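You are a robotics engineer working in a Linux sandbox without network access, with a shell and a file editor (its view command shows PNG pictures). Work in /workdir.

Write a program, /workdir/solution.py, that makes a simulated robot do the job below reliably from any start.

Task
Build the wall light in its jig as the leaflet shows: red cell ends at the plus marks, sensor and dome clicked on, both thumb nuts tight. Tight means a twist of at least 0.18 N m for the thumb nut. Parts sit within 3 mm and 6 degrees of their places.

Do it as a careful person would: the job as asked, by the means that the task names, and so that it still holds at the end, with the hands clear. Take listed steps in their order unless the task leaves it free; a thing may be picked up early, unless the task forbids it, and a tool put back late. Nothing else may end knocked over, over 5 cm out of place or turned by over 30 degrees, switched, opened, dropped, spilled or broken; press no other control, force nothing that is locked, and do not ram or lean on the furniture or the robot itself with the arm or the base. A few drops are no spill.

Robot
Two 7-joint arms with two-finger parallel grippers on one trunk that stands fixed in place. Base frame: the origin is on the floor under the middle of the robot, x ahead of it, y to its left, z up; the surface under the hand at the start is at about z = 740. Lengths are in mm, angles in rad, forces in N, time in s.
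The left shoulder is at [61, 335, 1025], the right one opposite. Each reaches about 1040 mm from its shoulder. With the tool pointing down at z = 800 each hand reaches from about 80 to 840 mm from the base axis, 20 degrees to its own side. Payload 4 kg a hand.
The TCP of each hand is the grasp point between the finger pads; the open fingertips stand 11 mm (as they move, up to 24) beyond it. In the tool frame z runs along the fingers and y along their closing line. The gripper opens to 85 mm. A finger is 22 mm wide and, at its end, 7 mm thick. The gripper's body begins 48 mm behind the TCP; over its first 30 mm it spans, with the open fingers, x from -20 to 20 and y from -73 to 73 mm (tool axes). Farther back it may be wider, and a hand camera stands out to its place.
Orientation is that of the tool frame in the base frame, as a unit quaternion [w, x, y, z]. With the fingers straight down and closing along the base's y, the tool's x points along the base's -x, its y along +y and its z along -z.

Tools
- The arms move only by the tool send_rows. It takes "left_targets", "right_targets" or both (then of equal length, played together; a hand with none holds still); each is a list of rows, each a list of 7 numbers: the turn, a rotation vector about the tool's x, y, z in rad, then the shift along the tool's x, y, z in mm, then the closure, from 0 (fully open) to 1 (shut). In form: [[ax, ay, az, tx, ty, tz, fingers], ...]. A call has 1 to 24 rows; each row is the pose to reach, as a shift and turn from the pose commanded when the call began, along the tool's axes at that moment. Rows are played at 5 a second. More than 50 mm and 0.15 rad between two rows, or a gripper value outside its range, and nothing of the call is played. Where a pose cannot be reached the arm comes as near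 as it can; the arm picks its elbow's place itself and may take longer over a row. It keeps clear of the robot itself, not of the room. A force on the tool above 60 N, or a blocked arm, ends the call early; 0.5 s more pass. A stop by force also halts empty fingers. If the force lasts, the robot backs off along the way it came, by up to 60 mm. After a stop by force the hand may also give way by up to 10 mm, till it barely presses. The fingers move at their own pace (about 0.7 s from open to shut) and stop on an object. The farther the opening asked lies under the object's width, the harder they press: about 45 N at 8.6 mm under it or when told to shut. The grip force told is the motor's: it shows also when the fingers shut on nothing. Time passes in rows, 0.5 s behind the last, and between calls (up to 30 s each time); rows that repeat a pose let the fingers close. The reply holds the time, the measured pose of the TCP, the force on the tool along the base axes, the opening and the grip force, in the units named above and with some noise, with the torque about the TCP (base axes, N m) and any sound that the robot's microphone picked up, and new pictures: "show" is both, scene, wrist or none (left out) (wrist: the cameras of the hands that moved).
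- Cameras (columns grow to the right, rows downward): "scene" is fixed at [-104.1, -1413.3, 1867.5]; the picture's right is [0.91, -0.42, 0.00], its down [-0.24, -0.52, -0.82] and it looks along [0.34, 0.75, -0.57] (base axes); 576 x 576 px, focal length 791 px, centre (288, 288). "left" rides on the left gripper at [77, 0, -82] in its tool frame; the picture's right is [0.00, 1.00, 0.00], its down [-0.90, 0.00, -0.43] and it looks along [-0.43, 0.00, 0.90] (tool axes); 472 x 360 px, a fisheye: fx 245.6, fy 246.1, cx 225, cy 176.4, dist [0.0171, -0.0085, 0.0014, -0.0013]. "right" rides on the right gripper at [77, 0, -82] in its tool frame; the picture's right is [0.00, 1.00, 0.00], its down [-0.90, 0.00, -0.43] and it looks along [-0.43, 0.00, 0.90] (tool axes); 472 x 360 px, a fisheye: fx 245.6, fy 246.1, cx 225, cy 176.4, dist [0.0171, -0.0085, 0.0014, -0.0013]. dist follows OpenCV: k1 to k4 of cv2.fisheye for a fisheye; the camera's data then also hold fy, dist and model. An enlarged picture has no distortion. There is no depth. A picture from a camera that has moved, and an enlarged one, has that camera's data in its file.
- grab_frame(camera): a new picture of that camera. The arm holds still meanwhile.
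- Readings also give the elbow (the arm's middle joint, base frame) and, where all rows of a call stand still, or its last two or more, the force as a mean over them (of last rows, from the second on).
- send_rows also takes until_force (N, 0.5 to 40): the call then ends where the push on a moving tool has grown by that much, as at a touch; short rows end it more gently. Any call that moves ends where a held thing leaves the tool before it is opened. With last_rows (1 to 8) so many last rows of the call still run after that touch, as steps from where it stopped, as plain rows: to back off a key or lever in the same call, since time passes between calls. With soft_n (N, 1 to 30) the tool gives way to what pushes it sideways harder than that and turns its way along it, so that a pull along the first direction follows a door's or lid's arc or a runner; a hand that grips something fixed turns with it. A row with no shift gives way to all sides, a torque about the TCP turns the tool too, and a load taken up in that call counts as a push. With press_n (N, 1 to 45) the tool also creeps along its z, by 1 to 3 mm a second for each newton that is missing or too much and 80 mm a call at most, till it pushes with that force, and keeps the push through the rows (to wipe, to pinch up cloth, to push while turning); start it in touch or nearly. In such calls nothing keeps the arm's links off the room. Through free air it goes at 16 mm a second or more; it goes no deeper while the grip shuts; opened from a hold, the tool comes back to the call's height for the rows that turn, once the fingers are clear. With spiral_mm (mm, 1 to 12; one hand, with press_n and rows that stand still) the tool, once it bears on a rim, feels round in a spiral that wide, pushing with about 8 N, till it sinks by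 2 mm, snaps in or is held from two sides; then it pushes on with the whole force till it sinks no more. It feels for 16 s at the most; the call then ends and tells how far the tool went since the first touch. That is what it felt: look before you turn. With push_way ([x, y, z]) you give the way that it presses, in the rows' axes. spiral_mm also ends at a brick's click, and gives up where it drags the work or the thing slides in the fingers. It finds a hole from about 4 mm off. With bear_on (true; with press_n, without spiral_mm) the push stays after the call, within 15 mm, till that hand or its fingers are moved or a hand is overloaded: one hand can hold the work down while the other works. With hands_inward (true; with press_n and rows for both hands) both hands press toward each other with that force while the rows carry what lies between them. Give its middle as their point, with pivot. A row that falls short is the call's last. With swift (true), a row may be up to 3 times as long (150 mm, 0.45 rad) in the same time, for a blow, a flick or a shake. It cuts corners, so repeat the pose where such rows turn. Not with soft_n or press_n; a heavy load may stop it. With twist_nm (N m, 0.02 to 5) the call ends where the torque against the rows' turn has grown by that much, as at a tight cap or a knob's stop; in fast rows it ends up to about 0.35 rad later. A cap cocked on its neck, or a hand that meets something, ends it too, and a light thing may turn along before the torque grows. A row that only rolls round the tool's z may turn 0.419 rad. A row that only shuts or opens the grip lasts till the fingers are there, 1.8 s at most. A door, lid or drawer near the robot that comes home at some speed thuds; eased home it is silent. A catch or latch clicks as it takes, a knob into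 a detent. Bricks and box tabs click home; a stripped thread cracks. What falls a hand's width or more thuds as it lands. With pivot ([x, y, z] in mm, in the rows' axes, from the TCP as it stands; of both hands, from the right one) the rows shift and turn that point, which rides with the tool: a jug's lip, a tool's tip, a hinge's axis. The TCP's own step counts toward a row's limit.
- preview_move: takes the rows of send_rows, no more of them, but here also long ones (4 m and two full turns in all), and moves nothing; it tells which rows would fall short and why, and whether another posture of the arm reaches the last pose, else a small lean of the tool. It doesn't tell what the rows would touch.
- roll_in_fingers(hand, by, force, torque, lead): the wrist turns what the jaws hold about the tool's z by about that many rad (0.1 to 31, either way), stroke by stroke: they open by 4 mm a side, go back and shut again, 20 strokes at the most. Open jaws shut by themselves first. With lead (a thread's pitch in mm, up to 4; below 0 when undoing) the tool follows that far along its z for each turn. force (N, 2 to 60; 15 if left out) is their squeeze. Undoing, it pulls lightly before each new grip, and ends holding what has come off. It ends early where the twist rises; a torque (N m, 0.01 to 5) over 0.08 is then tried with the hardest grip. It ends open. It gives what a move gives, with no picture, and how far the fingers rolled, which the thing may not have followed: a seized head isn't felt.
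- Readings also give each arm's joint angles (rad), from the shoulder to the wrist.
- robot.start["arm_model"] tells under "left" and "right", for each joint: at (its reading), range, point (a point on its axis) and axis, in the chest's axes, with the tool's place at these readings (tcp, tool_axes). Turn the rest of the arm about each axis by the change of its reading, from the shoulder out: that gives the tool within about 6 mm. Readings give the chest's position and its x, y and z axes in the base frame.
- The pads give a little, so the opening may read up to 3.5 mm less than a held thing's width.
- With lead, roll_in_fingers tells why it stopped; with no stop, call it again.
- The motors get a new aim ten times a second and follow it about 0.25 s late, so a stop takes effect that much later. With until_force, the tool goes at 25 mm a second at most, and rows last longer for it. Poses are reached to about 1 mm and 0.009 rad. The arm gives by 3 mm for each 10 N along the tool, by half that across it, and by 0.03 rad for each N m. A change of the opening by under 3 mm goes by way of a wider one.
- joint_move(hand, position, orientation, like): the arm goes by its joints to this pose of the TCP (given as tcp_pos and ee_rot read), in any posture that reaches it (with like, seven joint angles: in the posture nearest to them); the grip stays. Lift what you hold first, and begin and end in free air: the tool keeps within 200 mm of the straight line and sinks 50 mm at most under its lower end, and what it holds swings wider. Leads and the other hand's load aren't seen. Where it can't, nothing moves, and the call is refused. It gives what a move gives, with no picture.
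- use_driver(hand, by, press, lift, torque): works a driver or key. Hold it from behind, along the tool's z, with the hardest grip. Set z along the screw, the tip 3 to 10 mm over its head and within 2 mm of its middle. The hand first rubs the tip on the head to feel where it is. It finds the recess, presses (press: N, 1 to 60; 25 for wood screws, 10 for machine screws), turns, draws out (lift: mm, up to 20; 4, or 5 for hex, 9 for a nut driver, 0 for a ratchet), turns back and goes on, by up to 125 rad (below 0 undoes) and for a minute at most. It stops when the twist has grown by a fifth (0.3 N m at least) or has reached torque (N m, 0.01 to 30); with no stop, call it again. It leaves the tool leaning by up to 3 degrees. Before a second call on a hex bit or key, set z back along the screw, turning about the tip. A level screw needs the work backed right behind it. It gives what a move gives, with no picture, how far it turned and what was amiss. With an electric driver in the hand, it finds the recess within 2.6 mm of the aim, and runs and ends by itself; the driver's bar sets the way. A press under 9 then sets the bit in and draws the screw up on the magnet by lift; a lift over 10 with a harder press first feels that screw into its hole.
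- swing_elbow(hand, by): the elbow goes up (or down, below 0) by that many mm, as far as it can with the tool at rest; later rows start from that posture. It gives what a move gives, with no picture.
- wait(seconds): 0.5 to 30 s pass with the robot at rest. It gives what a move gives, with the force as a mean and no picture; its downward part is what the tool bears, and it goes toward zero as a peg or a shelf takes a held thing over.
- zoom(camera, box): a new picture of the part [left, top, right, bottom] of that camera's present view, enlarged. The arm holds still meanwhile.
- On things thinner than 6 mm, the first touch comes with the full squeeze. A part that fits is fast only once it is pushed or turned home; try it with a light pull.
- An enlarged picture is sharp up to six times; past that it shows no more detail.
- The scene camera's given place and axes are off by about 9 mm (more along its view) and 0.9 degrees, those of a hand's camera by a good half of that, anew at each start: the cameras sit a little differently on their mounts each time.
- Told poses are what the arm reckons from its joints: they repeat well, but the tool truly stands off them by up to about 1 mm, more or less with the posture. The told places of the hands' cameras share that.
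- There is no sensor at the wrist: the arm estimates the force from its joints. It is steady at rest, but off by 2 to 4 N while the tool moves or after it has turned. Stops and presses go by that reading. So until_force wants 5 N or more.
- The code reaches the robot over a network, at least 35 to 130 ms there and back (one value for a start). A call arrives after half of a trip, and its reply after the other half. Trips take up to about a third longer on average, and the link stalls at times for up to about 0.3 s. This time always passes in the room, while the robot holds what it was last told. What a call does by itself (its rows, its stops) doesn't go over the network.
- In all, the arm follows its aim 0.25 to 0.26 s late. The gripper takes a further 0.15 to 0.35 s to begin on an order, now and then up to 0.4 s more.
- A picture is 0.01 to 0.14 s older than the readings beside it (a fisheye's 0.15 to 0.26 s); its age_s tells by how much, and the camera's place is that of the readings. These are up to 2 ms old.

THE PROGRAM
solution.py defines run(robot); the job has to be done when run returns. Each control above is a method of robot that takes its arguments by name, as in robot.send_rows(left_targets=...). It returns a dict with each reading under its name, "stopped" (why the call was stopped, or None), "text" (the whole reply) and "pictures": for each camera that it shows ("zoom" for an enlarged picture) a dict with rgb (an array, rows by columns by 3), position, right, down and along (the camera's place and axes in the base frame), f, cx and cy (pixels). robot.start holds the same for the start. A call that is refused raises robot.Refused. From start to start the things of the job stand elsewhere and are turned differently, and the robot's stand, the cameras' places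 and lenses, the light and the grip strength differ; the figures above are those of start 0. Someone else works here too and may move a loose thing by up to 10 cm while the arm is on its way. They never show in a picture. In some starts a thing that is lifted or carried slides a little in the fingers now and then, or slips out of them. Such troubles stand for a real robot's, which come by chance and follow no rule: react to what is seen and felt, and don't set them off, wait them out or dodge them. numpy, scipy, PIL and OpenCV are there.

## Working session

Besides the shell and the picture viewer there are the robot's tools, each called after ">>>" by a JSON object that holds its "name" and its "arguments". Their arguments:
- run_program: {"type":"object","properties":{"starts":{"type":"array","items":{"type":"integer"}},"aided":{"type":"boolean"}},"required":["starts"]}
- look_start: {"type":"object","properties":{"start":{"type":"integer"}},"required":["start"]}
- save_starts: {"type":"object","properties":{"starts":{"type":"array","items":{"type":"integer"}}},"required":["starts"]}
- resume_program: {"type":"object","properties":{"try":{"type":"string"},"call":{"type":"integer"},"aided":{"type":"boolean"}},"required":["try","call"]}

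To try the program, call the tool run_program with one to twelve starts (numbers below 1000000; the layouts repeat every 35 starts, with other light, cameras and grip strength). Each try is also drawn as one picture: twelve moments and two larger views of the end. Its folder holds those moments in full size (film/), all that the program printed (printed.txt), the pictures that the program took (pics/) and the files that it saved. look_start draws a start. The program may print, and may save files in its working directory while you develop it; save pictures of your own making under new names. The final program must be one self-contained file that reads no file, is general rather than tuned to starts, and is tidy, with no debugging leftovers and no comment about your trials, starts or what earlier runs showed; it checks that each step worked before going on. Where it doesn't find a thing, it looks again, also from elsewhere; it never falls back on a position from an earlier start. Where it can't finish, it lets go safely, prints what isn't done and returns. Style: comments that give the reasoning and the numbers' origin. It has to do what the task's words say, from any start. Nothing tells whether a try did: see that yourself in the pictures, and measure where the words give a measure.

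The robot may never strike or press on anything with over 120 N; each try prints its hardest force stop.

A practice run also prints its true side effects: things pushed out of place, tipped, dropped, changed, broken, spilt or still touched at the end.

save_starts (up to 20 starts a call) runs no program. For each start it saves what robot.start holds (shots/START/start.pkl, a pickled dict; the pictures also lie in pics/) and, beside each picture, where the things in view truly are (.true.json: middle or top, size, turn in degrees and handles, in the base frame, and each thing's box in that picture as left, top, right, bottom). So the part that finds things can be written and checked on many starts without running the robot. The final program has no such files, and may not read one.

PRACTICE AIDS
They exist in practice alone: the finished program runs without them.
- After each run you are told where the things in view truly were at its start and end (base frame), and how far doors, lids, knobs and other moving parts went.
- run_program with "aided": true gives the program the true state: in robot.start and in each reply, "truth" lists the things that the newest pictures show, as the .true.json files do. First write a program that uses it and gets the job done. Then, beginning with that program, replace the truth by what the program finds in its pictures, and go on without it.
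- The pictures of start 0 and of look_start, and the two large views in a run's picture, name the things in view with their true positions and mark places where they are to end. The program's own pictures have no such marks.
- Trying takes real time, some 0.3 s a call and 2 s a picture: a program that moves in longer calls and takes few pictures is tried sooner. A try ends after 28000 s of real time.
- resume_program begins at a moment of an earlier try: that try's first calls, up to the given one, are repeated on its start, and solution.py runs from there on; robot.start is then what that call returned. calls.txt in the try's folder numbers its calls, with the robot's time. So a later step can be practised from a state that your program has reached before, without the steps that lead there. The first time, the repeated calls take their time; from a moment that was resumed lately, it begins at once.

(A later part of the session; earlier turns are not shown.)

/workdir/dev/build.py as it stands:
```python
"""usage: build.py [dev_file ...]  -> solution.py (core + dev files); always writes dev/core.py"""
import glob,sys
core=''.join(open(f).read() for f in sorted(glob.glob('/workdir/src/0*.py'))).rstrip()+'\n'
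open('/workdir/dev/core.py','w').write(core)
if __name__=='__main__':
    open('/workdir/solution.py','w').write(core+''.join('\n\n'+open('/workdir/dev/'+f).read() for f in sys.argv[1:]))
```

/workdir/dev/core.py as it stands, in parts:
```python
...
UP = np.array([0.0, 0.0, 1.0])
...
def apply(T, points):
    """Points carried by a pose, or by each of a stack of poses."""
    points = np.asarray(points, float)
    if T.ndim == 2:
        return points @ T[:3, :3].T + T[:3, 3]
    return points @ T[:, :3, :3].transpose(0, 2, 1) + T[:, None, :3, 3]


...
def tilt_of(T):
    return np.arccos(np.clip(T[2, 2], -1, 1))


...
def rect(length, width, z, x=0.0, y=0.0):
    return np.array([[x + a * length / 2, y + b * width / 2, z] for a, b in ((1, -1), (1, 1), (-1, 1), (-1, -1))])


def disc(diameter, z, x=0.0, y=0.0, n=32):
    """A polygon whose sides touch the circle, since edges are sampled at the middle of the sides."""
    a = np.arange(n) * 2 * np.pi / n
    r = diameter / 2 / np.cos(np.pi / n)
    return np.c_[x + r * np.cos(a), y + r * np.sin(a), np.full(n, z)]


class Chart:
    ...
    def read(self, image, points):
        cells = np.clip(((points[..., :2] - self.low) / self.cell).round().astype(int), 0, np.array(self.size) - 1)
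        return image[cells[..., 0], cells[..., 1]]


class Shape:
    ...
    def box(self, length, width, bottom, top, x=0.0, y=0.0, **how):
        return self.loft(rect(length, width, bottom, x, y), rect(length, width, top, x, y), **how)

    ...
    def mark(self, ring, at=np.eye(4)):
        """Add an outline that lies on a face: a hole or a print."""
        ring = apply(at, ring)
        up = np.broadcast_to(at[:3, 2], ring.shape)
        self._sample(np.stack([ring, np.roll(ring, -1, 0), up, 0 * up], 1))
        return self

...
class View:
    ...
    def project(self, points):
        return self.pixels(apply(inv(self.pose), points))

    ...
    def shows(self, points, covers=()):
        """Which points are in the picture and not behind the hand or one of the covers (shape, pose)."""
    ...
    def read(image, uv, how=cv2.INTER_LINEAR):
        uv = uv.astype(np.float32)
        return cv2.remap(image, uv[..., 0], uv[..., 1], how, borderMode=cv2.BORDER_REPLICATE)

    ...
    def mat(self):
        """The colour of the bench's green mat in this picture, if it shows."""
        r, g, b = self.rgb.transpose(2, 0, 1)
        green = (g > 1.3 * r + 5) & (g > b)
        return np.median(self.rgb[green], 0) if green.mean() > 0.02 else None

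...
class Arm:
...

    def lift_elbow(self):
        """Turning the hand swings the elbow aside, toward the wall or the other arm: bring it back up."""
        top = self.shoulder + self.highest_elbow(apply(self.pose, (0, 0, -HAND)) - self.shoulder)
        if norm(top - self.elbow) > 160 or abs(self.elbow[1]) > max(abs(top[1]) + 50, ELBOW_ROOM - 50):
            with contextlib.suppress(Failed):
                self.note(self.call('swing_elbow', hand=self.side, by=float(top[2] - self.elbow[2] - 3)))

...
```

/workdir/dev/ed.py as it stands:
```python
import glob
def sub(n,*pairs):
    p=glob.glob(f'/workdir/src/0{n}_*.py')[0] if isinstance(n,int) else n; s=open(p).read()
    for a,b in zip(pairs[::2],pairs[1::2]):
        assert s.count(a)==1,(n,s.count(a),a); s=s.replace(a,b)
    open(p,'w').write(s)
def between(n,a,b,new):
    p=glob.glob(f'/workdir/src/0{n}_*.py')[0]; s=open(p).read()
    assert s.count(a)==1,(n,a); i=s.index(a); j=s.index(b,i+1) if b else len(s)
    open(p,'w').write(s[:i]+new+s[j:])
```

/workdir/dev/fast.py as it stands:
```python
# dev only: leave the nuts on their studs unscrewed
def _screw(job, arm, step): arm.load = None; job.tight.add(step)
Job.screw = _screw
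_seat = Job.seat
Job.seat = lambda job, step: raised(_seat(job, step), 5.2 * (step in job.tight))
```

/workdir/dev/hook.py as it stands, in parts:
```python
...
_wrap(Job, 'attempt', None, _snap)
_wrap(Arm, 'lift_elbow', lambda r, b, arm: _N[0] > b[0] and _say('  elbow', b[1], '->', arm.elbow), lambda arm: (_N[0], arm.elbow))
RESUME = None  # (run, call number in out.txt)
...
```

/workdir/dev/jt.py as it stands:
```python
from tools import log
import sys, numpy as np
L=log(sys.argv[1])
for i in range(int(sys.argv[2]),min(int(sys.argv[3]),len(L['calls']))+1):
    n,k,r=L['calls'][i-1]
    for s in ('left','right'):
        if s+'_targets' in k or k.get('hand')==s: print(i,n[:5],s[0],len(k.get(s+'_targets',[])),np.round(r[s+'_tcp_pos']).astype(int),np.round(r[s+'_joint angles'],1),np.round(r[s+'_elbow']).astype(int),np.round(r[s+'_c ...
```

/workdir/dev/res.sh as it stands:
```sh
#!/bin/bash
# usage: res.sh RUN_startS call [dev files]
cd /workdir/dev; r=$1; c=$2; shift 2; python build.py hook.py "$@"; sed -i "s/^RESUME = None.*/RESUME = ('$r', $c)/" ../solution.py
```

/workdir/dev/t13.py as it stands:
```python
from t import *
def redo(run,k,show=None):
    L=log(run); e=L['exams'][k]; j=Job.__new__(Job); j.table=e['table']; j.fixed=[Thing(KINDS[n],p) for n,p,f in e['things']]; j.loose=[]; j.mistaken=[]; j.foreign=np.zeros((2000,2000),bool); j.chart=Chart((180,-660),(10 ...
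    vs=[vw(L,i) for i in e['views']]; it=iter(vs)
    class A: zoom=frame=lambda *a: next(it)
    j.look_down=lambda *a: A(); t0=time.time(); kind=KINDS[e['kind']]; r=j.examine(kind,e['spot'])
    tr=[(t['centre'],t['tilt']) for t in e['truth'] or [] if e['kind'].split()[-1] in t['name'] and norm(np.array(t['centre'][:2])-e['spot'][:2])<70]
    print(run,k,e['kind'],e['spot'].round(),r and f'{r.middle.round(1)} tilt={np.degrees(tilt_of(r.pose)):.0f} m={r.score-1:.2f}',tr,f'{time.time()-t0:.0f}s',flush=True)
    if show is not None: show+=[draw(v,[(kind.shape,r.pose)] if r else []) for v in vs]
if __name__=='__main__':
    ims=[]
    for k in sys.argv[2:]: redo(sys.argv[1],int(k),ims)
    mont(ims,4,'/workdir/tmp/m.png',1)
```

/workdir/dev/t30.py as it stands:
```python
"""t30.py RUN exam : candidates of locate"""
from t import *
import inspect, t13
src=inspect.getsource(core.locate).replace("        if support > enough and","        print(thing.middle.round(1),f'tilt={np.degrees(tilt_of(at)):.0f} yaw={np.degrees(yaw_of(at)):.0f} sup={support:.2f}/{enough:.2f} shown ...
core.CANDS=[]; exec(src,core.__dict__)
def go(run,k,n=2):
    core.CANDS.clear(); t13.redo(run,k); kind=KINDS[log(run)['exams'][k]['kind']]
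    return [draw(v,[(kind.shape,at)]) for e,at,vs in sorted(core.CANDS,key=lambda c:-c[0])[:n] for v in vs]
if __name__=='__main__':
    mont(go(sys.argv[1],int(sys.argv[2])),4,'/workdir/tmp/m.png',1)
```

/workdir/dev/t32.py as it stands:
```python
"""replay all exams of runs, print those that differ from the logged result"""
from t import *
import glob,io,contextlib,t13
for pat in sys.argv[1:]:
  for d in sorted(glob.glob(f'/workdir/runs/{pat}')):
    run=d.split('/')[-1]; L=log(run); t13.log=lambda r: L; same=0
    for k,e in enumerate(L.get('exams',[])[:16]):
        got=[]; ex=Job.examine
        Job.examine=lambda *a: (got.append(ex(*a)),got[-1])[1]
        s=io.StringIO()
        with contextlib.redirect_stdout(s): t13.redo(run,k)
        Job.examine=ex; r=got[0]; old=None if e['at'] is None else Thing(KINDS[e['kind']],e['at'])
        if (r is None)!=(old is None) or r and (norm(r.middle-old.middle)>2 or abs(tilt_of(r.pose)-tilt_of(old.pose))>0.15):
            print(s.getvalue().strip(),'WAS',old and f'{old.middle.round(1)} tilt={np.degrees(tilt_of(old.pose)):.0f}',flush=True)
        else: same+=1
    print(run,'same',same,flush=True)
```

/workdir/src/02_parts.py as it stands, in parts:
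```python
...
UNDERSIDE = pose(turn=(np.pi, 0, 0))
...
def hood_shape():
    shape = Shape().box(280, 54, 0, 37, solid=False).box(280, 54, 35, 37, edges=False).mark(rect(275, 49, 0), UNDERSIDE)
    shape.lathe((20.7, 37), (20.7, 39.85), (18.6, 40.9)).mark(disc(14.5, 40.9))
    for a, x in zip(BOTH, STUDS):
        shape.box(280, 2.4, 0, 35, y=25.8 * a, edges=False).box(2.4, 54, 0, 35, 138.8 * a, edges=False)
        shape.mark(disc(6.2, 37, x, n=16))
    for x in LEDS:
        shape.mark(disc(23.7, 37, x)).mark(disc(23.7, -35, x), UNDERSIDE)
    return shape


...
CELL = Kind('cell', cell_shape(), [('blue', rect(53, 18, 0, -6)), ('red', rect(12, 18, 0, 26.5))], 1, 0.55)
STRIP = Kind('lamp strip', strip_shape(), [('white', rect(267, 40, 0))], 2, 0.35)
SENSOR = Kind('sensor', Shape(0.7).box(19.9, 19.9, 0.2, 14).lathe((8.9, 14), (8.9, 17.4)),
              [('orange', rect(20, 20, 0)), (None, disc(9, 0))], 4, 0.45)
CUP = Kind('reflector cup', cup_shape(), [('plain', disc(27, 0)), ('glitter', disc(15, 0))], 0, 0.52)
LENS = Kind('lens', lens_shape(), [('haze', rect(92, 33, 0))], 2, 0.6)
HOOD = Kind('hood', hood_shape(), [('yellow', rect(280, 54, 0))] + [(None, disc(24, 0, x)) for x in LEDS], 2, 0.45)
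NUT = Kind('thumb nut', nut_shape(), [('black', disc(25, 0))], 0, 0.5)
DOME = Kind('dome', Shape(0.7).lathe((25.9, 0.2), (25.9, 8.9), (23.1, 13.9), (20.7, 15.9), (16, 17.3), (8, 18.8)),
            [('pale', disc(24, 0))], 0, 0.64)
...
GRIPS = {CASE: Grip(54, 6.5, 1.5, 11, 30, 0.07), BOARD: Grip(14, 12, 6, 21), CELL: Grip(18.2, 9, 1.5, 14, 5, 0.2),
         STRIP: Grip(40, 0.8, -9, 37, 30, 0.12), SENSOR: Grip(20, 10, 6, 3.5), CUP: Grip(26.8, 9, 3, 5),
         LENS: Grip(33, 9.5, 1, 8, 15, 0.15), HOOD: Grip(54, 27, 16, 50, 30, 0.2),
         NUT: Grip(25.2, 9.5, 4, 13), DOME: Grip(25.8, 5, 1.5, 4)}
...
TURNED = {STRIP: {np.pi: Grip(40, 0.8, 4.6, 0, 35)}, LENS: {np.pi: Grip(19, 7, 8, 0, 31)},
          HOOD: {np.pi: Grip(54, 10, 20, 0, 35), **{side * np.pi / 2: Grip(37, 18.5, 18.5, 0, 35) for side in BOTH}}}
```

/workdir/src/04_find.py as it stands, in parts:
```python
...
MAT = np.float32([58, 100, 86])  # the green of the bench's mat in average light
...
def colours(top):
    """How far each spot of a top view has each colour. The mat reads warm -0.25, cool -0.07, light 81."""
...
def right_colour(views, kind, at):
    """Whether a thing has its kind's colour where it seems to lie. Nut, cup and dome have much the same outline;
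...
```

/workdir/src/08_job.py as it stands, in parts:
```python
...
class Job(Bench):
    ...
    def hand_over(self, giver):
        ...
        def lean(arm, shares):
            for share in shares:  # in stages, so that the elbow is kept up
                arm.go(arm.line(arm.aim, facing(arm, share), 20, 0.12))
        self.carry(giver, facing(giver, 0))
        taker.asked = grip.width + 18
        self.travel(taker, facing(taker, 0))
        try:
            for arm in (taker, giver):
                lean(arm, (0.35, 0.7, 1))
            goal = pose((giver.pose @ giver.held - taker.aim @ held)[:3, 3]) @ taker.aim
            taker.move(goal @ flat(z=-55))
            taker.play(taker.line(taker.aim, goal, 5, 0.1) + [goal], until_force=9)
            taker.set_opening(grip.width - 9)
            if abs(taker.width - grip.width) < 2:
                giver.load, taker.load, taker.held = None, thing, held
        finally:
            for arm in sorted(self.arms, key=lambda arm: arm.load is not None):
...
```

```bash
cd /workdir/dev; python - <<'E'
from ed import *
between(4,'def right_colour(','def bench_outline','''def right_colour(views, kind, at):
    """Whether a thing has its kind's colour where it seems to lie. Nut, cup and dome have much the same outline;
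    in units of the mat's brightness a nut is dark all over (up to 0.8), the dome is light all over (from 1.6),
    and a cup's mirror is both (under 1.1 and over 1.25). From the side they are darker."""
    inside = np.concatenate([disc(d, kind.height - (9 if kind is CELL else 2), n=2 * d) for d in (8, 11, 14, 16)])
    if kind in TURNED:  # any two long edges might be such a part's sides
        inside = inside * (*kind.corners.max(0)[:2] / 9, 0) + GRIPS[kind].middle * UP
    inside = apply(at, inside)
    for view in views:
        shown = view.shows(inside)
        if view.mat is None or shown.mean() < (0.4 if kind in TURNED else 1):
            continue
        rgb = view.read(view.rgb, view.project(inside[shown])[None])
        dark, light = np.percentile(rgb.sum(2) / view.mat.sum(), (10, 90))
        seen = NUT if light < 1.03 else DOME if dark > 1.35 else CUP
        if kind in (NUT, CUP, DOME) and seen is not kind and (tilt_of(at) < 0.35 or (kind, seen) not in ((CUP, NUT), (DOME, CUP))):
            return False
        shares = colours(rgb * (MAT / view.mat))
        if kind in (SENSOR, CELL, HOOD) and sum(shares[name].mean() for name, _ in kind.paint if name) < 0.15:
            return False
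        if kind in (LENS, STRIP) and shares['mat'].mean() > 0.3:
            return False
    return True


''')
E
pkill -f t32.py; python build.py; (python t13.py 025_start9 2 3; python t13.py 031_start31 11 8; python t13.py 031_start28 4 5 7 15;  python t13.py 031_start24 11 12 13; python t13.py 031_start30 7 9 11 12 14 18 ) > ../tmp/a.txt 2>&1 & python t22.py 031 028 026 025; wait; cat ../tmp/a.txt
```

```text
031_start33 19 16 ['BAD thumb nut[737. 360.]2.10', 'BAD thumb nut[ 490. -403.]2.09', 'BAD dome[ 704. -343.]1.98']
031_start31 19 16 ['BAD thumb nut[842. 395.]2.06', 'BAD thumb nut[ 614. -312.]2.03', 'BAD dome[ 843. -303.]1.90']
031_start30 19 16 ['BAD thumb nut[ 519. -221.]2.08', 'BAD thumb nut[446. 242.]2.06', 'BAD dome[ 629. -352.]2.01']
031_start3 19 16 ['reflector cup1.43', 'BAD thumb nut[ 514. -230.]2.07', 'BAD thumb nut[672. 545.]2.05', 'BAD dome[ 808. -142.]1.85']
031_start29 19 16 ['BAD thumb nut[864. 345.]2.15', 'BAD thumb nut[ 637. -391.]1.95', 'BAD dome[ 728. -378.]1.85']
031_start28 19 16 ['BAD thumb nut[680. 382.]2.16', 'BAD thumb nut[ 758. -125.]1.92', 'BAD dome[ 805. -322.]1.96']
031_start25 19 16 ['BAD thumb nut[607. 370.]2.12', 'BAD thumb nut[ 672. -399.]1.99', 'BAD dome[ 776. -294.]1.98']
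031_start24 19 16 ['BAD thumb nut[661. 306.]1.98', 'BAD thumb nut[ 643. -370.]1.89', 'BAD dome[ 772. -481.]1.82']
028_start22 19 16 ['BAD thumb nut[549. 543.]2.06', 'BAD thumb nut[ 596. -369.]1.97', 'BAD dome[ 766. -267.]1.99']
028_start20 19 16 ['BAD thumb nut[ 554. -371.]2.08', 'BAD thumb nut[579. 370.]2.06', 'BAD dome[ 708. -304.]2.07']
028_start16 19 16 ['BAD thumb nut[ 562. -406.]2.17', 'BAD thumb nut[604. 419.]2.12', 'BAD dome[ 710. -383.]2.03']
026_start9 19 16 ['BAD thumb nut[705. 445.]2.09', 'BAD thumb nut[ 631. -272.]2.02', 'BAD dome[ 826. -211.]1.84']
026_start8 19 16 ['BAD thumb nut[881. 325.]2.13', 'BAD thumb nut[ 572. -269.]2.01', 'BAD dome[ 683. -360.]1.92']
026_start7 19 16 ['BAD thumb nut[528. 398.]2.15', 'BAD thumb nut[ 668. -446.]1.97', 'BAD dome[ 598. -513.]1.59']
026_start2 19 16 ['BAD thumb nut[ 471. -197.]2.14', 'BAD thumb nut[870. 348.]1.71', 'BAD dome[ 598. -336.]1.98']
026_start19 19 16 ['BAD thumb nut[780. 507.]1.95', 'BAD thumb nut[ 607. -307.]1.95', 'BAD dome[ 744. -266.]2.06']
026_start17 19 16 ['BAD thumb nut[ 649. -269.]1.97', 'BAD thumb nut[841. 366.]1.91', 'BAD dome[ 712. -173.]1.89']
026_start15 19 16 ['BAD thumb nut[617. 540.]2.09', 'BAD thumb nut[ 805. -201.]2.01', 'BAD dome[ 813. -253.]1.99']
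026_start12 19 16 ['BAD thumb nut[755. 492.]2.08', 'BAD thumb nut[ 620. -418.]2.03', 'BAD dome[ 687. -297.]2.07']
025_start6 19 16 ['BAD thumb nut[ 621. -429.]2.05', 'BAD thumb nut[722. 379.]2.01', 'BAD dome[ 679. -357.]1.95']
025_start5 19 16 ['BAD thumb nut[726. 323.]2.17', 'BAD thumb nut[ 465. -354.]2.07', 'BAD dome[ 760. -329.]2.00']
025_start4 19 16 ['BAD thumb nut[ 455. -406.]2.11', 'BAD thumb nut[591. 371.]2.03', 'BAD dome[ 567. -244.]1.82']
025_start23 19 16 ['driver board1.08', 'BAD thumb nut[ 515. -146.]2.15', 'BAD thumb nut[623. 518.]2.09', 'BAD dome[ 812. -258.]2.06']
025_start18 19 16 ['BAD thumb nut[ 604. -444.]2.08', 'BAD thumb nut[648. 357.]2.06', 'BAD dome[ 658. -413.]1.74']
025_start1 19 16 ['BAD thumb nut[543. 544.]2.04', 'BAD thumb nut[ 746. -199.]1.97', 'BAD dome[ 592. -339.]1.99']
025_start9 2 lamp strip [714. 139. 748.] None [] 14s
025_start9 3 lamp strip [626. 106. 748.] [623.2  92.9 743.1] tilt=0 m=1.69 [([623.0, 93.0, 743.0], 0)] 17s
031_start31 11 hood [583.  65. 746.] None [] 16s
031_start31 8 hood [376.  62. 748.] [381.5  41.8 766.3] tilt=90 m=1.73 [([385.0, 41.0, 767.0], 90)] 14s
031_start28 4 lens [ 629. -205.  745.] [ 627.  -205.2  747.2] tilt=19 m=1.17 [([627.0, -205.0, 747.0], 20)] 10s
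031_start28 5 lens [ 632. -210.  748.] [ 629.4 -208.   747.6] tilt=24 m=1.17 [([630.0, -208.0, 748.0], 25)] 9s
031_start28 7 lens [ 632. -209.  745.] [ 629.5 -208.1  748. ] tilt=24 m=1.24 [([630.0, -208.0, 748.0], 25)] 9s
031_start28 15 lens [ 631. -208.  745.] [ 629.9 -208.   747.9] tilt=25 m=1.25 [([630.0, -208.0, 748.0], 26)] 10s
031_start24 11 lens [ 650. -151.  748.] [ 647.7 -159.4  744.8] tilt=18 m=1.16 [([648.0, -159.0, 747.0], 19)] 8s
031_start24 12 lens [ 649. -159.  745.] [ 648.8 -159.6  745.6] tilt=15 m=1.20 [([648.0, -159.0, 747.0], 19)] 8s
031_start24 13 lens [ 649. -159.  745.] [ 648.7 -159.7  746.1] tilt=13 m=1.24 [([648.0, -159.0, 747.0], 19)] 8s
031_start30 7 lens [470. 123. 748.] [474.1 118.1 750.2] tilt=171 m=0.85 [([475.0, 118.0, 750.0], 171)] 10s
031_start30 9 lens [712. 138. 748.] None [] 9s
031_start30 11 lens [474. 107. 748.] [474.5 117.8 750.6] tilt=171 m=0.96 [([475.0, 118.0, 750.0], 171), ([534.0, 107.0, 786.0], 0)] 10s
031_start30 12 lens [475. 117. 745.] [474.7 118.3 750.7] tilt=172 m=0.81 [([475.0, 118.0, 750.0], 171), ([533.0, 106.0, 786.0], 0)] 10s
031_start30 14 lens [712. 111. 748.] None [] 8s
031_start30 18 lens [709. 198. 748.] None [] 7s
```

```bash
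cd /workdir/dev; (python t8.py 0 > ../tmp/a.txt &) ; python t8.py 1 | cut -c1-200; sleep 20; cut -c1-200 ../tmp/a.txt; for p in 29:313 31:334 30:283 28:327 24:296 25:359; do s=${p%:*}; grep STEP ../runs/031_start$s/out.txt | awk -v c=${p#*:} -v s=$s '{n=substr($1,2)+0; if (n<c) l=$0; else if (!d++) print s, l, "|", $0} END{if(!d) print s,l}'; done; head -3 ../runs/031_start29/calls.txt; sed -n 312,315p ../runs/031_start29/calls.txt | cut -c1-150
```

```text
1 [532 140] lens r c14 r5 p-22
3 [582 140] board l c9 r0 p17
5 [529  55] 
7 [532 -10] lens r c11 r0 p-22
9 [534  27] board l c4 r0 p6 STOP
11 [532 -10] 
13 [582  90] board l c4 r0 p11 STOP | lens l c9 r0 p22
15 [582  90] strip l c4 r-2 p0
17 [532  90] cell l c15 r11 p-0 [525. 266. 749.]
19 [582  90] board l c11 r0 p17 | strip l c4 r-2 p0
21 [532  90] lens r c16 r5 p-22 [ 803. -164.  745.]
23 [532 140] lens r c14 r8 p11
25 [532 -10] 
27 [532  40] lens r c10 r6 p11
29 [582  90] case l c4 r-3 p0 | strip l c4 r-2 p0 | lens l c11 r0 p22
31 [587  76] strip l c5 r-2 p0 | sensor l c12 r0 p22
33 [532  40] 
0 [532 -60] cell l c6 r4 p6 | lens r c12 r0 p22 STOP w25
2 [532  90] lens r c7 r3 p0
4 [582 -10] strip l c7 r-2 p11 | lens r c6 r3 p0
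6 [532  40] cell l c16 r11 p0 [510. 214. 749.]
8 [582  40] strip l c5 r-2 p0 | lens r c11 r6 p11
10 [532 -60] board l c10 r0 p11
12 [582  90] strip l c4 r-2 p0 | lens r c8 r6 p0
14 [532  40] 
16 [532  40] cell l c7 r-4 p-6
18 [632 -60] case l c16 r0 p17 STOP w19 [861. 332. 771.] | board l c1 r0 p0 STOP | strip l c17 r0 p22 w25 [815.  40. 755.]
20 [532  40] cell l c10 r8 p6 | lens r c12 r3 p22
22 [532  40] 
24 [532 -60] 
26 [582 140] board l c7 r0 p22 STOP | lens r c8 r3 p11 | lens l c11 r-3 p22
28 [582 -10] strip l c7 r-2 p11
30 [532  40] 
32 [532  40] 
34 [582  40] board l c5 r0 p11 STOP | cell l c10 r8 p0 | strip l c5 r-2 p0
29 [299 515] STEP 15 hood
31 [324 582] STEP 15 hood
30 [275 499] STEP 13 lens | [308 567] STEP 13 lens
28 [316 536] STEP 13 lens | [335 566] STEP 13 lens
24 [289 487] STEP 13 lens | [304 510] STEP 13 lens
25 [350 601] STEP 18 thumb nut
1 1.8 s send_rows
2 1.8 s zoom
3 1.9 s zoom
312 534.9 s send_rows
313 536.0 s send_rows
314 537.2 s send_rows
315 538.5 s send_rows
```

```bash
cd /workdir/dev; ./res.sh 031_start29 299 fast.py; echo "del STEPS[16:]" >> ../solution.py
```

```text
(no output)
```

>>> {"name": "resume_program", "arguments": {"try": "031_start29", "call": 315, "aided": true}}

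```text
start 29: the program ran to its end; ended at 659 s after 61 calls; force stops 0; side effects: none; picture: runs/032_start29/film.png
truly, at the start (base frame, mm): back case middle [700.0, 257.0, 771.0], turned -90.0 degrees; light hood middle [678.0, -96.0, 761.0], turned -90.0 degrees; lamp strip middle [765.0, 190.0, 755.0], turned -90.0 degrees; lithium cell middle [612.0, 434.0, 749.0], turned 88.0 degrees; lithium cell middle [558.0, 364.0, 753.0], turned 0.0 degrees; lithium cell middle [558.0, 316.0, 753.0], turned 0.0 degrees; driver board middle [440.0, 512.0, 749.0], turned -94.0 degrees; reflector cup middle [485.0, -284.0, 748.0], turned 53.0 degrees; reflector cup middle [492.0, 128.0, 748.0], turned 108.0 degrees; reflector cup middle [566.0, -112.0, 748.0], turned 94.0 degrees; reflector cup middle [475.0, -229.0, 748.0], turned -119.0 degrees; reflector cup middle [423.0, 61.0, 748.0], turned -111.0 degrees; reflector cup middle [368.0, -10.0, 748.0], turned 41.0 degrees; triple lens middle [767.0, -10.0, 745.0], turned -83.0 degrees; triple lens middle [379.0, -184.0, 745.0], turned -148.0 degrees; sensor block middle [640.0, 309.0, 749.0], turned -9.0 degrees
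truly, at the end (base frame, mm): back case middle [584.0, 90.0, 777.0], turned -90.0 degrees; light hood middle [584.0, 89.0, 779.0], turned -90.0 degrees; lamp strip middle [583.0, 89.0, 774.0], turned -90.0 degrees; driver board middle [584.0, -16.0, 759.0], turned -90.0 degrees; reflector cup middle [583.0, -7.0, 781.0], turned 52.0 degrees; reflector cup middle [584.0, 186.0, 781.0], turned 152.0 degrees; reflector cup middle [583.0, 55.0, 781.0], turned 153.0 degrees; reflector cup middle [583.0, 24.0, 781.0], turned -119.0 degrees; reflector cup middle [583.0, 154.0, 781.0], turned -81.0 degrees; reflector cup middle [583.0, 123.0, 781.0], turned 41.0 degrees; triple lens middle [582.0, 24.0, 786.0], turned -90.0 degrees; triple lens middle [584.0, 155.0, 786.0], turned 89.0 degrees; sensor block middle [583.0, 89.0, 782.0], turned -1.0 degrees; sensor dome middle [727.0, -378.0, 749.0], turned -23.0 degrees; thumb nut middle [863.0, 344.0, 747.0], turned -47.0 degrees; thumb nut middle [637.0, -390.0, 747.0], turned -162.0 degrees
```

```bash
cd /workdir/dev; cut -c1-190 ../runs/032_start29/out.txt; python jt.py 032_start29 18 45; ./res.sh 031_start31 324 fast.py; echo "del STEPS[16:]" >> ../solution.py
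```

```text
[2 0] STEP 15 hood
[3 541] PICK hood [679. -96. 760.] tilt=0 right cost=1.0 open=72 lean=[-0. -0.  0.] yaw=90
[4 541]   fit#0 v2 hood m=0.18 d=[ 10.21 -11.98  -0.5 ] [ 0  0 24] z=739.5
[5 541]   fit#1 v2 hood m=0.18 d=[-0.43 -0.44  0.23] [0 0 2] z=739.2
[5 541] PRINT Trying again: the hood is not where it was seen.
[13 552] EXAMINE#0 v6 hood [703. -81. 748.] -> [697.4 -70.9 759.3] tilt=179 m=1.56 cpu=20
[13 552] STEP 15 hood
[14 575] PICK hood [697. -71. 759.] tilt=179 right cost=12.7 open=72 lean=[0. 0. 0.] yaw=85
[15 575]   fit#2 v7 hood m=0.80 d=[ 0.31 -0.35 -0.72] [-12 -11   1] z=780.5
[16 575]   fit#3 v7 hood m=0.80 d=[-0.13  0.21 -0.09] [-2  0 -1] z=780.5
[17 579]   lowered err=[-0.5  0.2 -0.4] [ 0  1 -1] F=[-0.6  2.1  0.1]
[18 580]   gripped w=54.1 dheld=[-0.12 -0.03 -0.06] [-1  0 -1] F=[-0.2  3.  -0.3]
[18 580] PUTDOWN [460.   0. 740.]
[23 597]   elbow [ 356.  581. 1189.] -> [ 325.9  377.  1348. ]
[25 600]   elbow [ 437.9  438.  1176. ] -> [ 441.9  369.  1196.1]
[42 633]   lowered err=[ 0.  -0.3  0.2] [13 -1  3] F=[0.4 0.  0.9]
[44 635] STEP 15 hood
[45 637] PICK hood [460.   0. 760.] tilt=0 left cost=0.8 open=72 lean=[-0. -0.  0.] yaw=90
[46 637]   fit#4 v9 hood m=0.77 d=[ 0.57 -0.39 -0.05] [0 1 6] z=739.9
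[47 637]   fit#5 v9 hood m=0.78 d=[-0.11 -0.24  0.21] [0 0 0] z=739.9
[48 641]   lowered err=[ 0.  -0.2 -0.1] [ 3 -2 -4] F=[-1.1 -0.8  0.1]
[50 642]   fit#6 v11 hood m=0.67 d=[0.06 0.06 0.06] [ 0 -2  0] z=740.1
[50 642]   gripped w=54.1 dheld=[ 0.07  0.08 -0.27] [ 0 -1  4] F=[-1.1 -1.3  0.1]
[53 645]   fit#7 v12 hood m=0.68 d=[0.09 0.01 0.04] [ 0 -1  0] z=828.4
[53 645]   fit#8 v12 hood m=0.69 d=[ 0.13  0.11 -0.  ] [ 3 -3  0] z=828.4
[53 645]   hold d=[0.06 0.01 0.  ] [ 0 -1  0]
[53 645]   reg v13 err=[ 0.1  0.5 -0.5] 2 m=0.39
[53 645]   carrier d=[ 0.23 -0.23  0.  ] [ 0  0 -2] m=0.57
[55 651]   lowered err=[ 0.4 -0.6  0.1] [-2 -1  2] F=[ 0.7 -0.8  2.1]
[55 651] INSERT hood ok=True calls=2
[58 654]   reg v14 err=[-0.4  0.8 -0.2] 5 m=0.74
[58 654]   carrier d=[0. 0. 0.] [0 0 0] m=0.00
[58 654]   fit#9 v14 hood m=0.72 d=[-0.39 -0.89  0.15] [ 4  1 -2] z=758.0
[58 654] SEAT hood shows=True sits=True off=[-0.39 -0.89  0.15] [ 4  1 -2]
[58 654] PRINT The wall light is built.
[61 659]   elbow [ 166.8  464.2 1409.1] -> [ 171.1  439.9 1415.2]
[61 659] END real 188 cpu 24
18 send_ r 1 [ 694 -105  781] [ 0.3  1.1  0.   0.8 -0.   1.2  1.2] [ 420 -206 1204] [0 3 0] 54.1
19 send_ r 23 [ 400 -211  890] [ 0.7  0.4  0.5  2.  -0.2  0.8 -0.1] [ 178 -241 1419] [ 1  0 -2] 54.1
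20 send_ l 10 [399  90 888] [ 0.3  0.5 -0.5  1.8  0.3  0.9 -0.9] [ 251  283 1397] [0 2 0] 72.1
21 send_ l 6 [400  49 909] [-0.3  0.6 -0.9  2.  -0.1  0.5 -0.3] [ 269  405 1383] [ 0  0 -2] 72.1
22 send_ l 6 [400  26 911] [-0.7  1.2 -1.3  2.2 -0.1  0.1  0. ] [ 356  581 1189] [-1  0 -4] 72.1
23 swing l 0 [400  26 911] [-0.2  0.7 -0.3  2.2 -1.5  0.9  1.3] [ 326  377 1348] [-1  0 -3] 72.1
24 send_ l 5 [400   6 890] [-0.3  1.2 -0.4  2.1 -1.5  1.2  1.7] [ 438  438 1176] [-2  0 -4] 72.1
25 swing l 0 [400   4 890] [-0.1  1.2 -0.2  2.1 -1.6  1.4  1.7] [ 442  369 1196] [-2  0 -3] 72.1
26 send_ r 6 [ 400 -170  909] [ 0.2  0.4  0.3  2.1 -0.9  0.9  0.7] [ 206 -305 1418] [ 0  0 -2] 54.1
27 send_ r 6 [ 400 -146  911] [-0.2  0.7  0.1  2.2 -1.2  1.3  1.3] [ 320 -380 1352] [ 2  2 -4] 54.1
28 send_ r 5 [ 400 -126  890] [-0.3  1.1 -0.   2.1 -1.3  1.5  1.6] [ 419 -457 1203] [ 1  2 -5] 54.1
29 send_ l 4 [465 -35 890] [-0.   1.2 -0.2  1.9 -1.6  1.4  1.5] [ 444  342 1195] [-1  1 -4] 72.1
30 send_ l 12 [464 -90 890] [ 0.1  1.2 -0.3  1.9 -1.7  1.3  1.5] [ 446  306 1191] [ 1 -1  0] 72.1
31 send_ l 1 [464 -90 890] [ 0.1  1.2 -0.3  1.9 -1.7  1.3  1.5] [ 446  306 1191] [ 0 -1  0] 54.1
32 send_ r 1 [ 400 -126  890] [-0.3  1.1 -0.   2.1 -1.3  1.5  1.6] [ 419 -457 1204] [ 3  2 -6] 66.0
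33 send_ r 3 [ 400 -180  890] [-0.4  1.1  0.   2.  -1.1  1.6  1.6] [ 406 -487 1206] [ 1  3 -4] 66.0
34 send_ r 6 [ 400 -148  912] [-0.1  0.6  0.2  2.2 -1.2  1.2  1.2] [ 300 -364 1369] [ 0 -1 -4] 66.0
35 send_ r 6 [ 401 -174  908] [ 0.3  0.3  0.3  2.1 -0.8  0.9  0.6] [ 197 -298 1422] [-1  2  0] 66.0
36 send_ r 5 [ 400 -210  890] [ 0.7  0.4  0.5  2.  -0.2  0.8 -0.1] [ 177 -239 1419] [0 2 0] 66.0
37 send_ l 8 [400  29 913] [ 0.1  0.6 -0.   2.2 -1.5  1.   1.2] [ 299  317 1371] [1 0 1] 54.1
38 send_ l 6 [400  54 908] [ 0.6  0.4  0.3  2.  -0.8  0.8  0.3] [ 193  245 1415] [1 0 2] 54.1
39 send_ l 5 [400  90 890] [ 1.   0.5  0.5  1.9 -0.3  0.9 -0.3] [ 172  172 1398] [2 2 3] 54.1
40 send_ r 8 [ 400 -430  890] [ 0.1  0.3  0.5  2.1 -0.2  0.8  0.8] [ 203 -326 1421] [2 1 0] 66.0
41 send_ l 19 [460  30 796] [ 1.1  0.9  0.8  1.7 -0.8  1.  -1.6] [ 205   37 1290] [0 0 4] 54.1
42 send_ l 8 [460  30 776] [ 1.1  0.9  0.8  1.7 -0.8  0.9 -1.6] [ 211   30 1278] [0 0 1] 54.1
43 send_ l 1 [460  30 775] [ 1.1  0.9  0.8  1.7 -0.8  0.9 -1.6] [ 213   32 1280] [ 0  0 -1] 59.2
44 send_ l 4 [460  30 821] [ 1.1  0.8  0.9  1.7 -0.7  1.  -1.6] [ 197   46 1303] [ 1  1 -2] 59.2
45 send_ l 8 [460   0 832] [ 1.2  0.9  0.9  1.6 -0.7  1.1 -1.7] [ 189   36 1297] [1 0 0] 72.4
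```

>>> {"name": "resume_program", "arguments": {"try": "031_start31", "call": 336, "aided": true}}

```text
start 31: the program ran to its end; ended at 877 s after 137 calls; force stops 0; side effects: none; picture: runs/033_start31/film.png
truly, at the start (base frame, mm): back case middle [695.0, 248.0, 771.0], turned -92.0 degrees; light hood middle [676.0, -61.0, 761.0], turned -93.0 degrees; lamp strip middle [770.0, 176.0, 755.0], turned -92.0 degrees; lithium cell middle [653.0, 387.0, 749.0], turned -70.0 degrees; lithium cell middle [422.0, 331.0, 749.0], turned 59.0 degrees; lithium cell middle [504.0, 246.0, 749.0], turned 74.0 degrees; driver board middle [391.0, 408.0, 749.0], turned -33.0 degrees; reflector cup middle [634.0, -256.0, 748.0], turned -113.0 degrees; reflector cup middle [594.0, -132.0, 748.0], turned -62.0 degrees; reflector cup middle [370.0, -208.0, 748.0], turned 132.0 degrees; reflector cup middle [425.0, 31.0, 748.0], turned -75.0 degrees; reflector cup middle [774.0, -211.0, 748.0], turned -165.0 degrees; reflector cup middle [488.0, 76.0, 748.0], turned -8.0 degrees; triple lens middle [768.0, -128.0, 745.0], turned -92.0 degrees; triple lens middle [567.0, -227.0, 745.0], turned 83.0 degrees; sensor block middle [868.0, 349.0, 749.0], turned 113.0 degrees
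truly, at the end (base frame, mm): back case middle [584.0, 89.0, 777.0], turned -90.0 degrees; light hood middle [584.0, 89.0, 779.0], turned -90.0 degrees; lamp strip middle [584.0, 89.0, 774.0], turned -90.0 degrees; lithium cell middle [583.0, 33.0, 759.0], turned -90.0 degrees; lithium cell middle [583.0, 103.0, 759.0], turned -90.0 degrees; lithium cell middle [584.0, 171.0, 759.0], turned -90.0 degrees; driver board middle [584.0, -16.0, 759.0], turned -90.0 degrees; reflector cup middle [584.0, 24.0, 781.0], turned -54.0 degrees; reflector cup middle [585.0, -7.0, 781.0], turned -26.0 degrees; reflector cup middle [584.0, 123.0, 781.0], turned -75.0 degrees; reflector cup middle [584.0, 155.0, 781.0], turned -105.0 degrees; reflector cup middle [584.0, 56.0, 781.0], turned -78.0 degrees; triple lens middle [585.0, 155.0, 786.0], turned -90.0 degrees; triple lens middle [584.0, 25.0, 786.0], turned 90.0 degrees; sensor block middle [584.0, 89.0, 782.0], turned 90.0 degrees; sensor dome middle [844.0, -305.0, 749.0], turned -48.0 degrees
```

```bash
cd /workdir/dev; grep -v "fit#\|reg v\|carrier" ../runs/033_start31/out.txt | cut -c1-190 | head -70
```

```text
[2 0] STEP 15 hood
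[3 605] PICK hood [675. -60. 760.] tilt=0 right cost=1.0 open=72 lean=[-0. -0.  0.] yaw=87
[5 605] PRINT Trying again: the hood is not where it was seen.
[16 623] EXAMINE#0 v7 hood [759. 174. 748.] -> None cpu=14
[18 641]   elbow [ 198.8  439.1 1406.9] -> [ 199.   425.1 1410. ]
[20 644]   elbow [ 168.9  457.  1411. ] -> [ 173.   433.  1417.2]
[29 658] EXAMINE#1 v11 hood [375.  39. 748.] -> [381.1  42.3 766. ] tilt=89 m=1.66 cpu=15
[29 658] STEP 15 hood
[32 680]   elbow [ 351.   338.  1327.8] -> [ 275.   264.1 1381.1]
[32 680] PICK hood [381.  42. 766.] tilt=89 left cost=13.4 open=55 lean=[-90.   0.   0.] yaw=-94
[35 684]   lowered err=[-0.2  0.2  0.2] [-2  1  1] F=[-1.4 -0.6  1.3]
[36 686]   gripped w=36.8 dheld=[ 0.19 -0.55  0.02] [ 1 -1 -2] F=[ 0.6 -0.5  1.1]
[36 686] PUTDOWN [380.   0. 740.]
[61 731]    > send_rows {'until_force': 6} stopped in row 6 (right hand): the force on the tool changed by as much as was asked; the commanded pose now lies on the row's line, as far along a
[61 731]   lowered err=[-0.2  0.9  5.4] [8 0 0] F=[ 0.6 -0.7  0.1]
[63 733] STEP 15 hood
[66 740]   elbow [ 163.1 -536.9 1376.9] -> [ 172.8 -431.1 1417. ]
[68 742]   elbow [ 173.  -431.9 1417. ] -> [ 173.  -431.9 1417. ]
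[69 746] PICK hood [380.   0. 760.] tilt=0 left cost=1.5 open=72 lean=[-0. -0.  0.] yaw=-90
[71 746] PRINT Trying again: the hood is not where it was seen.
[79 756] EXAMINE#2 v18 hood [381.   4. 760.] -> [381.3   1.4 759.6] tilt=180 m=1.73 cpu=20
[79 756] STEP 15 hood
[82 783] PICK hood [381.   1. 760.] tilt=180 right cost=13.2 open=72 lean=[0. 0. 0.] yaw=90
[85 787]   lowered err=[ 0.4  0.5 -0.5] [ 4  2 -3] F=[-1.8  0.9  0.6]
[86 788]   gripped w=54.0 dheld=[-0.47 -0.1  -0.28] [-2 -4 -3] F=[-1.4  0.6  0.7]
[86 788] PUTDOWN [380.   0. 740.]
[93 805]   elbow [ 211.9 -434.8 1403.1] -> [ 207.9 -403.1 1411.9]
[95 808]   elbow [ 274.9 -560.2 1305. ] -> [ 299.7 -451.1 1347.9]
[97 811]   elbow [ 386. -542. 1186.] -> [ 404.9 -495.  1199. ]
[112 842]   elbow [ 138.    27.1 1305.8] -> [ 199.   105.  1352.1]
[113 844]   lowered err=[ 0.2 -0.4  1. ] [0 3 0] F=[1.3 0.8 1.7]
[115 847] STEP 15 hood
[116 850] PICK hood [380.   0. 760.] tilt=0 left cost=1.3 open=72 lean=[-0. -0.  0.] yaw=90
[119 853]   lowered err=[ 0.1  0.4 -0.3] [-1 -5  1] F=[-2.8 -0.5 -1.2]
[121 854]   gripped w=54.0 dheld=[-0.16  0.03 -0.17] [ 2 -3 -1] F=[-1.1 -0.7 -0.1]
[124 858]   hold d=[0.06 0.   0.  ] [ 0 -1  0]
[126 863]    > send_rows {'until_force': 7} stopped in row 15 (left hand): the force on the tool changed by as much as was asked; the commanded pose now lies on the row's line, as far along 
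[126 863]   lowered err=[ 0.1 -0.7 13.6] [-9 -1  3] F=[ 0.3 -0.2  1.7]
[128 866]    > send_rows {'until_force': 7} stopped in row 7 (left hand): the force on the tool changed by as much as was asked; the commanded pose now lies on the row's line, as far along a
[128 866]   lowered err=[-0.4 -0.1 -0.1] [ 4  0 -1] F=[-3.1 -1.2  0. ]
[128 866] INSERT hood ok=True calls=4
[131 868] SEAT hood shows=True sits=True off=[-0.03 -0.64  0.16] [1 1 1]
[131 868] PRINT The wall light is built.
[133 872]   elbow [ 235.   443.9 1389.9] -> [ 231.1  399.8 1402.8]
[135 875]   elbow [ 163.   502.  1395.1] -> [ 172.1  437.  1416.1]
[137 877]   elbow [ 172.1  437.  1416.1] -> [ 172.1  437.  1416.1]
[137 877] END real 454 cpu 56
```

```bash
cd /workdir/dev; python - <<'E'
from ed import *
sub(2,".box(280, 54, 35, 37, edges=False).mark(rect(275, 49, 0), UNDERSIDE)",".box(280, 54, 35, 37, edges=False)")
sub(5,"    def lift_elbow(self):","    def lift_elbow(self, slack=160):","norm(top - self.elbow) > 160","norm(top - self.elbow) > slack")
sub(8,'''            for share in shares:  # in stages, so that the elbow is kept up
''','''            for share in shares:  # in stages, so that the elbow is kept up
                arm.lift_elbow(50)
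''','lean(arm, (0.35, 0.7, 1))','lean(arm, (0.25, 0.5, 0.75, 1))')
sub('hook.py',"lambda r, b, arm: _N[0] > b[0]","lambda r, b, arm, *a: _N[0] > b[0]","lambda arm: (_N[0], arm.elbow)","lambda arm, *a: (_N[0], arm.elbow)")
E
python build.py; python t30.py 031_start31 8; python t30.py 031_start31 14; python t13.py 033_start31 1 2; python t13.py 031_start29 4; python jt.py 033_start31 36 68
```

```text
[391.8  41.  776.8] tilt=0 yaw=85 sup=0.25/0.27 shown=2008/2008 ev=300 True True
[385.8  41.6 766.3] tilt=91 yaw=-94 sup=0.64/0.27 shown=1400/1400 ev=753 True True
[385.8  41.6 766.3] tilt=91 yaw=-94 sup=0.64/0.27 shown=1400/1400 ev=753 True True
[381.5  41.8 766.3] tilt=90 yaw=-95 sup=0.80/0.27 shown=1298/1298 ev=909 True True
[381.5  41.8 766.3] tilt=90 yaw=-95 sup=0.80/0.27 shown=1298/1298 ev=909 True True
[385.8  41.6 766.3] tilt=91 yaw=-94 sup=0.64/0.27 shown=1400/1400 ev=753 True True
[385.8  41.6 766.3] tilt=91 yaw=-94 sup=0.64/0.27 shown=1400/1400 ev=753 True True
031_start31 8 hood [376.  62. 748.] [381.5  41.8 766.3] tilt=90 m=1.78 [([385.0, 41.0, 767.0], 90)] 16s
[386.4  34.5 773.2] tilt=17 yaw=87 sup=0.19/0.27 shown=1769/1769 ev=158 False True
[379.6  42.9 766.6] tilt=101 yaw=-94 sup=0.56/0.27 shown=1361/1361 ev=627 True True
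[379.6  42.9 766.6] tilt=101 yaw=-94 sup=0.56/0.27 shown=1361/1361 ev=626 True True
[379.6  42.9 766.5] tilt=101 yaw=-94 sup=0.56/0.27 shown=1361/1361 ev=626 True True
[379.7  42.9 766.6] tilt=101 yaw=-94 sup=0.56/0.27 shown=1361/1361 ev=623 True True
[383.9  41.3 766.2] tilt=90 yaw=-95 sup=0.50/0.27 shown=1865/1865 ev=740 True True
[376.7  41.9 762.7] tilt=104 yaw=-95 sup=0.68/0.27 shown=672/672 ev=392 False True
031_start31 14 hood [368. -32. 748.] [383.9  41.3 766.2] tilt=90 m=1.10 [] 13s
033_start31 1 hood [375.  39. 748.] [381.1  42.3 766.1] tilt=89 m=1.72 [([385.0, 41.0, 767.0], 90)] 14s
033_start31 2 hood [381.   4. 760.] [381.4   1.3 760. ] tilt=179 m=1.78 [([381.0, 1.0, 761.0], 180)] 17s
031_start29 4 hood [705. -82. 748.] [696.9 -70.2 761.2] tilt=179 m=1.71 [([697.0, -71.0, 761.0], 180)] 22s
36 send_ l 1 [386  75 791] [ 0.4  0.7 -0.4  1.9  0.4  0.6  0.6] [ 300  236 1358] [1 0 1] 36.8
37 send_ l 17 [400  90 890] [ 0.6  0.4  0.   1.8 -0.   0.9 -0.6] [ 207  229 1406] [ 1  0 -1] 36.8
38 send_ r 8 [ 400 -209  890] [ 0.3  0.3 -0.1  2.   0.1  0.8 -0.4] [ 197 -300 1421] [1 1 0] 72.4
39 send_ r 4 [ 400 -164  912] [ 0.   0.3 -0.2  2.  -0.3  0.8 -0.1] [ 187 -331 1426] [1 1 2] 72.4
40 send_ r 4 [ 400 -129  929] [-0.2  0.3 -0.4  2.1 -0.6  0.8  0.3] [ 197 -364 1421] [0 2 1] 72.4
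41 send_ r 3 [ 400 -106  936] [-0.4  0.4 -0.5  2.1 -0.9  0.8  0.6] [ 226 -401 1405] [0 1 1] 72.4
42 send_ l 4 [400  44 912] [ 0.4  0.4 -0.1  1.9 -0.3  0.7 -0.4] [ 207  267 1414] [-1 -1 -1] 36.8
43 send_ l 4 [400   9 928] [ 0.2  0.4 -0.3  2.  -0.6  0.6  0. ] [ 223  308 1412] [-2 -1  0] 36.8
44 send_ l 3 [400 -14 936] [-0.2  0.5 -0.7  2.1 -0.9  0.5  0.4] [ 271  374 1386] [-2 -4 -2] 36.8
45 send_ r 4 [466 -82 970] [-0.3  0.5 -0.5  1.9 -0.8  0.9  0.4] [ 247 -385 1398] [0 2 2] 72.4
46 send_ r 12 [465 -43 932] [-0.2  0.6 -0.5  1.9 -0.8  0.7  0.4] [ 282 -376 1379] [0 0 0] 72.4
47 send_ r 1 [466 -43 932] [-0.2  0.6 -0.5  1.9 -0.8  0.7  0.4] [ 282 -374 1380] [-1 -4  0] 54.0
48 send_ l 1 [400 -14 936] [-0.2  0.5 -0.7  2.1 -0.9  0.5  0.4] [ 271  374 1386] [-2 -3  0] 65.7
49 send_ l 3 [401  25 975] [-0.3  0.4 -0.7  2.  -0.8  0.7  0.3] [ 220  384 1410] [-2 -4  0] 65.7
50 send_ l 4 [402  13 934] [ 0.1  0.4 -0.5  2.  -0.5  0.6 -0.1] [ 222  322 1413] [-6  3 17] 67.6
51 send_ l 1 [402  14 927] [ 0.1  0.4 -0.4  2.  -0.5  0.6 -0.1] [ 227  316 1411] [-2  1 12] 68.4
52 send_ l 4 [400  49 902] [ 0.4  0.4 -0.2  1.9 -0.2  0.7 -0.5] [ 220  268 1409] [ 0 -2  0] 66.0
53 send_ l 1 [400  51 909] [ 0.4  0.4 -0.2  1.9 -0.2  0.7 -0.5] [ 212  273 1413] [-1 -3 -1] 66.0
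54 send_ l 4 [400  91 890] [ 0.5  0.4 -0.1  1.9  0.   0.8 -0.7] [ 216  242 1406] [ 1 -2  1] 66.0
55 send_ r 7 [ 400 -133  926] [-0.2  0.3 -0.4  2.1 -0.6  0.7  0.3] [ 195 -357 1423] [1 0 0] 54.3
56 send_ r 4 [ 400 -169  908] [ 0.1  0.3 -0.2  2.  -0.2  0.8 -0.1] [ 188 -324 1426] [0 0 0] 54.3
57 send_ r 4 [ 400 -210  890] [ 0.3  0.3 -0.1  2.   0.   0.8 -0.4] [ 194 -298 1422] [1 1 0] 54.3
58 send_ l 6 [401 374 890] [-0.2  0.3 -0.1  2.1  0.   0.8  0.4] [ 184  357 1426] [ 0 -1  0] 66.0
59 send_ l 4 [400 430 890] [-0.3  0.3 -0.   2.   0.   0.8  0.6] [ 186  377 1423] [ 0 -2 -1] 66.0
60 send_ r 19 [380 -30 796] [ 1.   0.7  0.4  1.9 -0.4  0.7 -1.9] [ 201 -105 1352] [-1 -1 -2] 54.3
61 send_ r 8 [380 -29 782] [ 1.   0.7  0.4  1.9 -0.4  0.6 -1.9] [ 209 -102 1345] [ 1 -1  0] 54.3
62 send_ r 1 [380 -30 782] [ 1.   0.7  0.4  1.9 -0.4  0.6 -1.9] [ 207  -99 1344] [0 0 0] 60.1
63 send_ r 4 [380 -30 826] [ 1.1  0.6  0.5  1.9 -0.4  0.8 -2. ] [ 185 -118 1366] [ 0 -1  0] 60.1
64 send_ r 8 [ 394 -316  880] [-0.5  0.4 -0.7  2.1  0.3  0.7 -0.6] [ 193 -407 1416] [ 1  1 -1] 60.1
65 send_ r 2 [ 400 -430  890] [-1.1  0.6 -1.1  2.   0.7  1.  -0.1] [ 163 -537 1377] [1 1 1] 60.1
66 swing r 0 [ 400 -430  889] [-0.7  0.4 -0.5  2.   0.3  0.8  0.3] [ 173 -431 1417] [1 0 0] 60.1
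67 send_ r 3 [ 400 -430  889] [-0.7  0.4 -0.5  2.   0.3  0.8  0.3] [ 173 -432 1417] [2 0 0] 60.1
68 swing r 0 [ 400 -430  889] [-0.7  0.4 -0.5  2.   0.3  0.8  0.3] [ 173 -432 1417] [ 2  0 -1] 60.1
```

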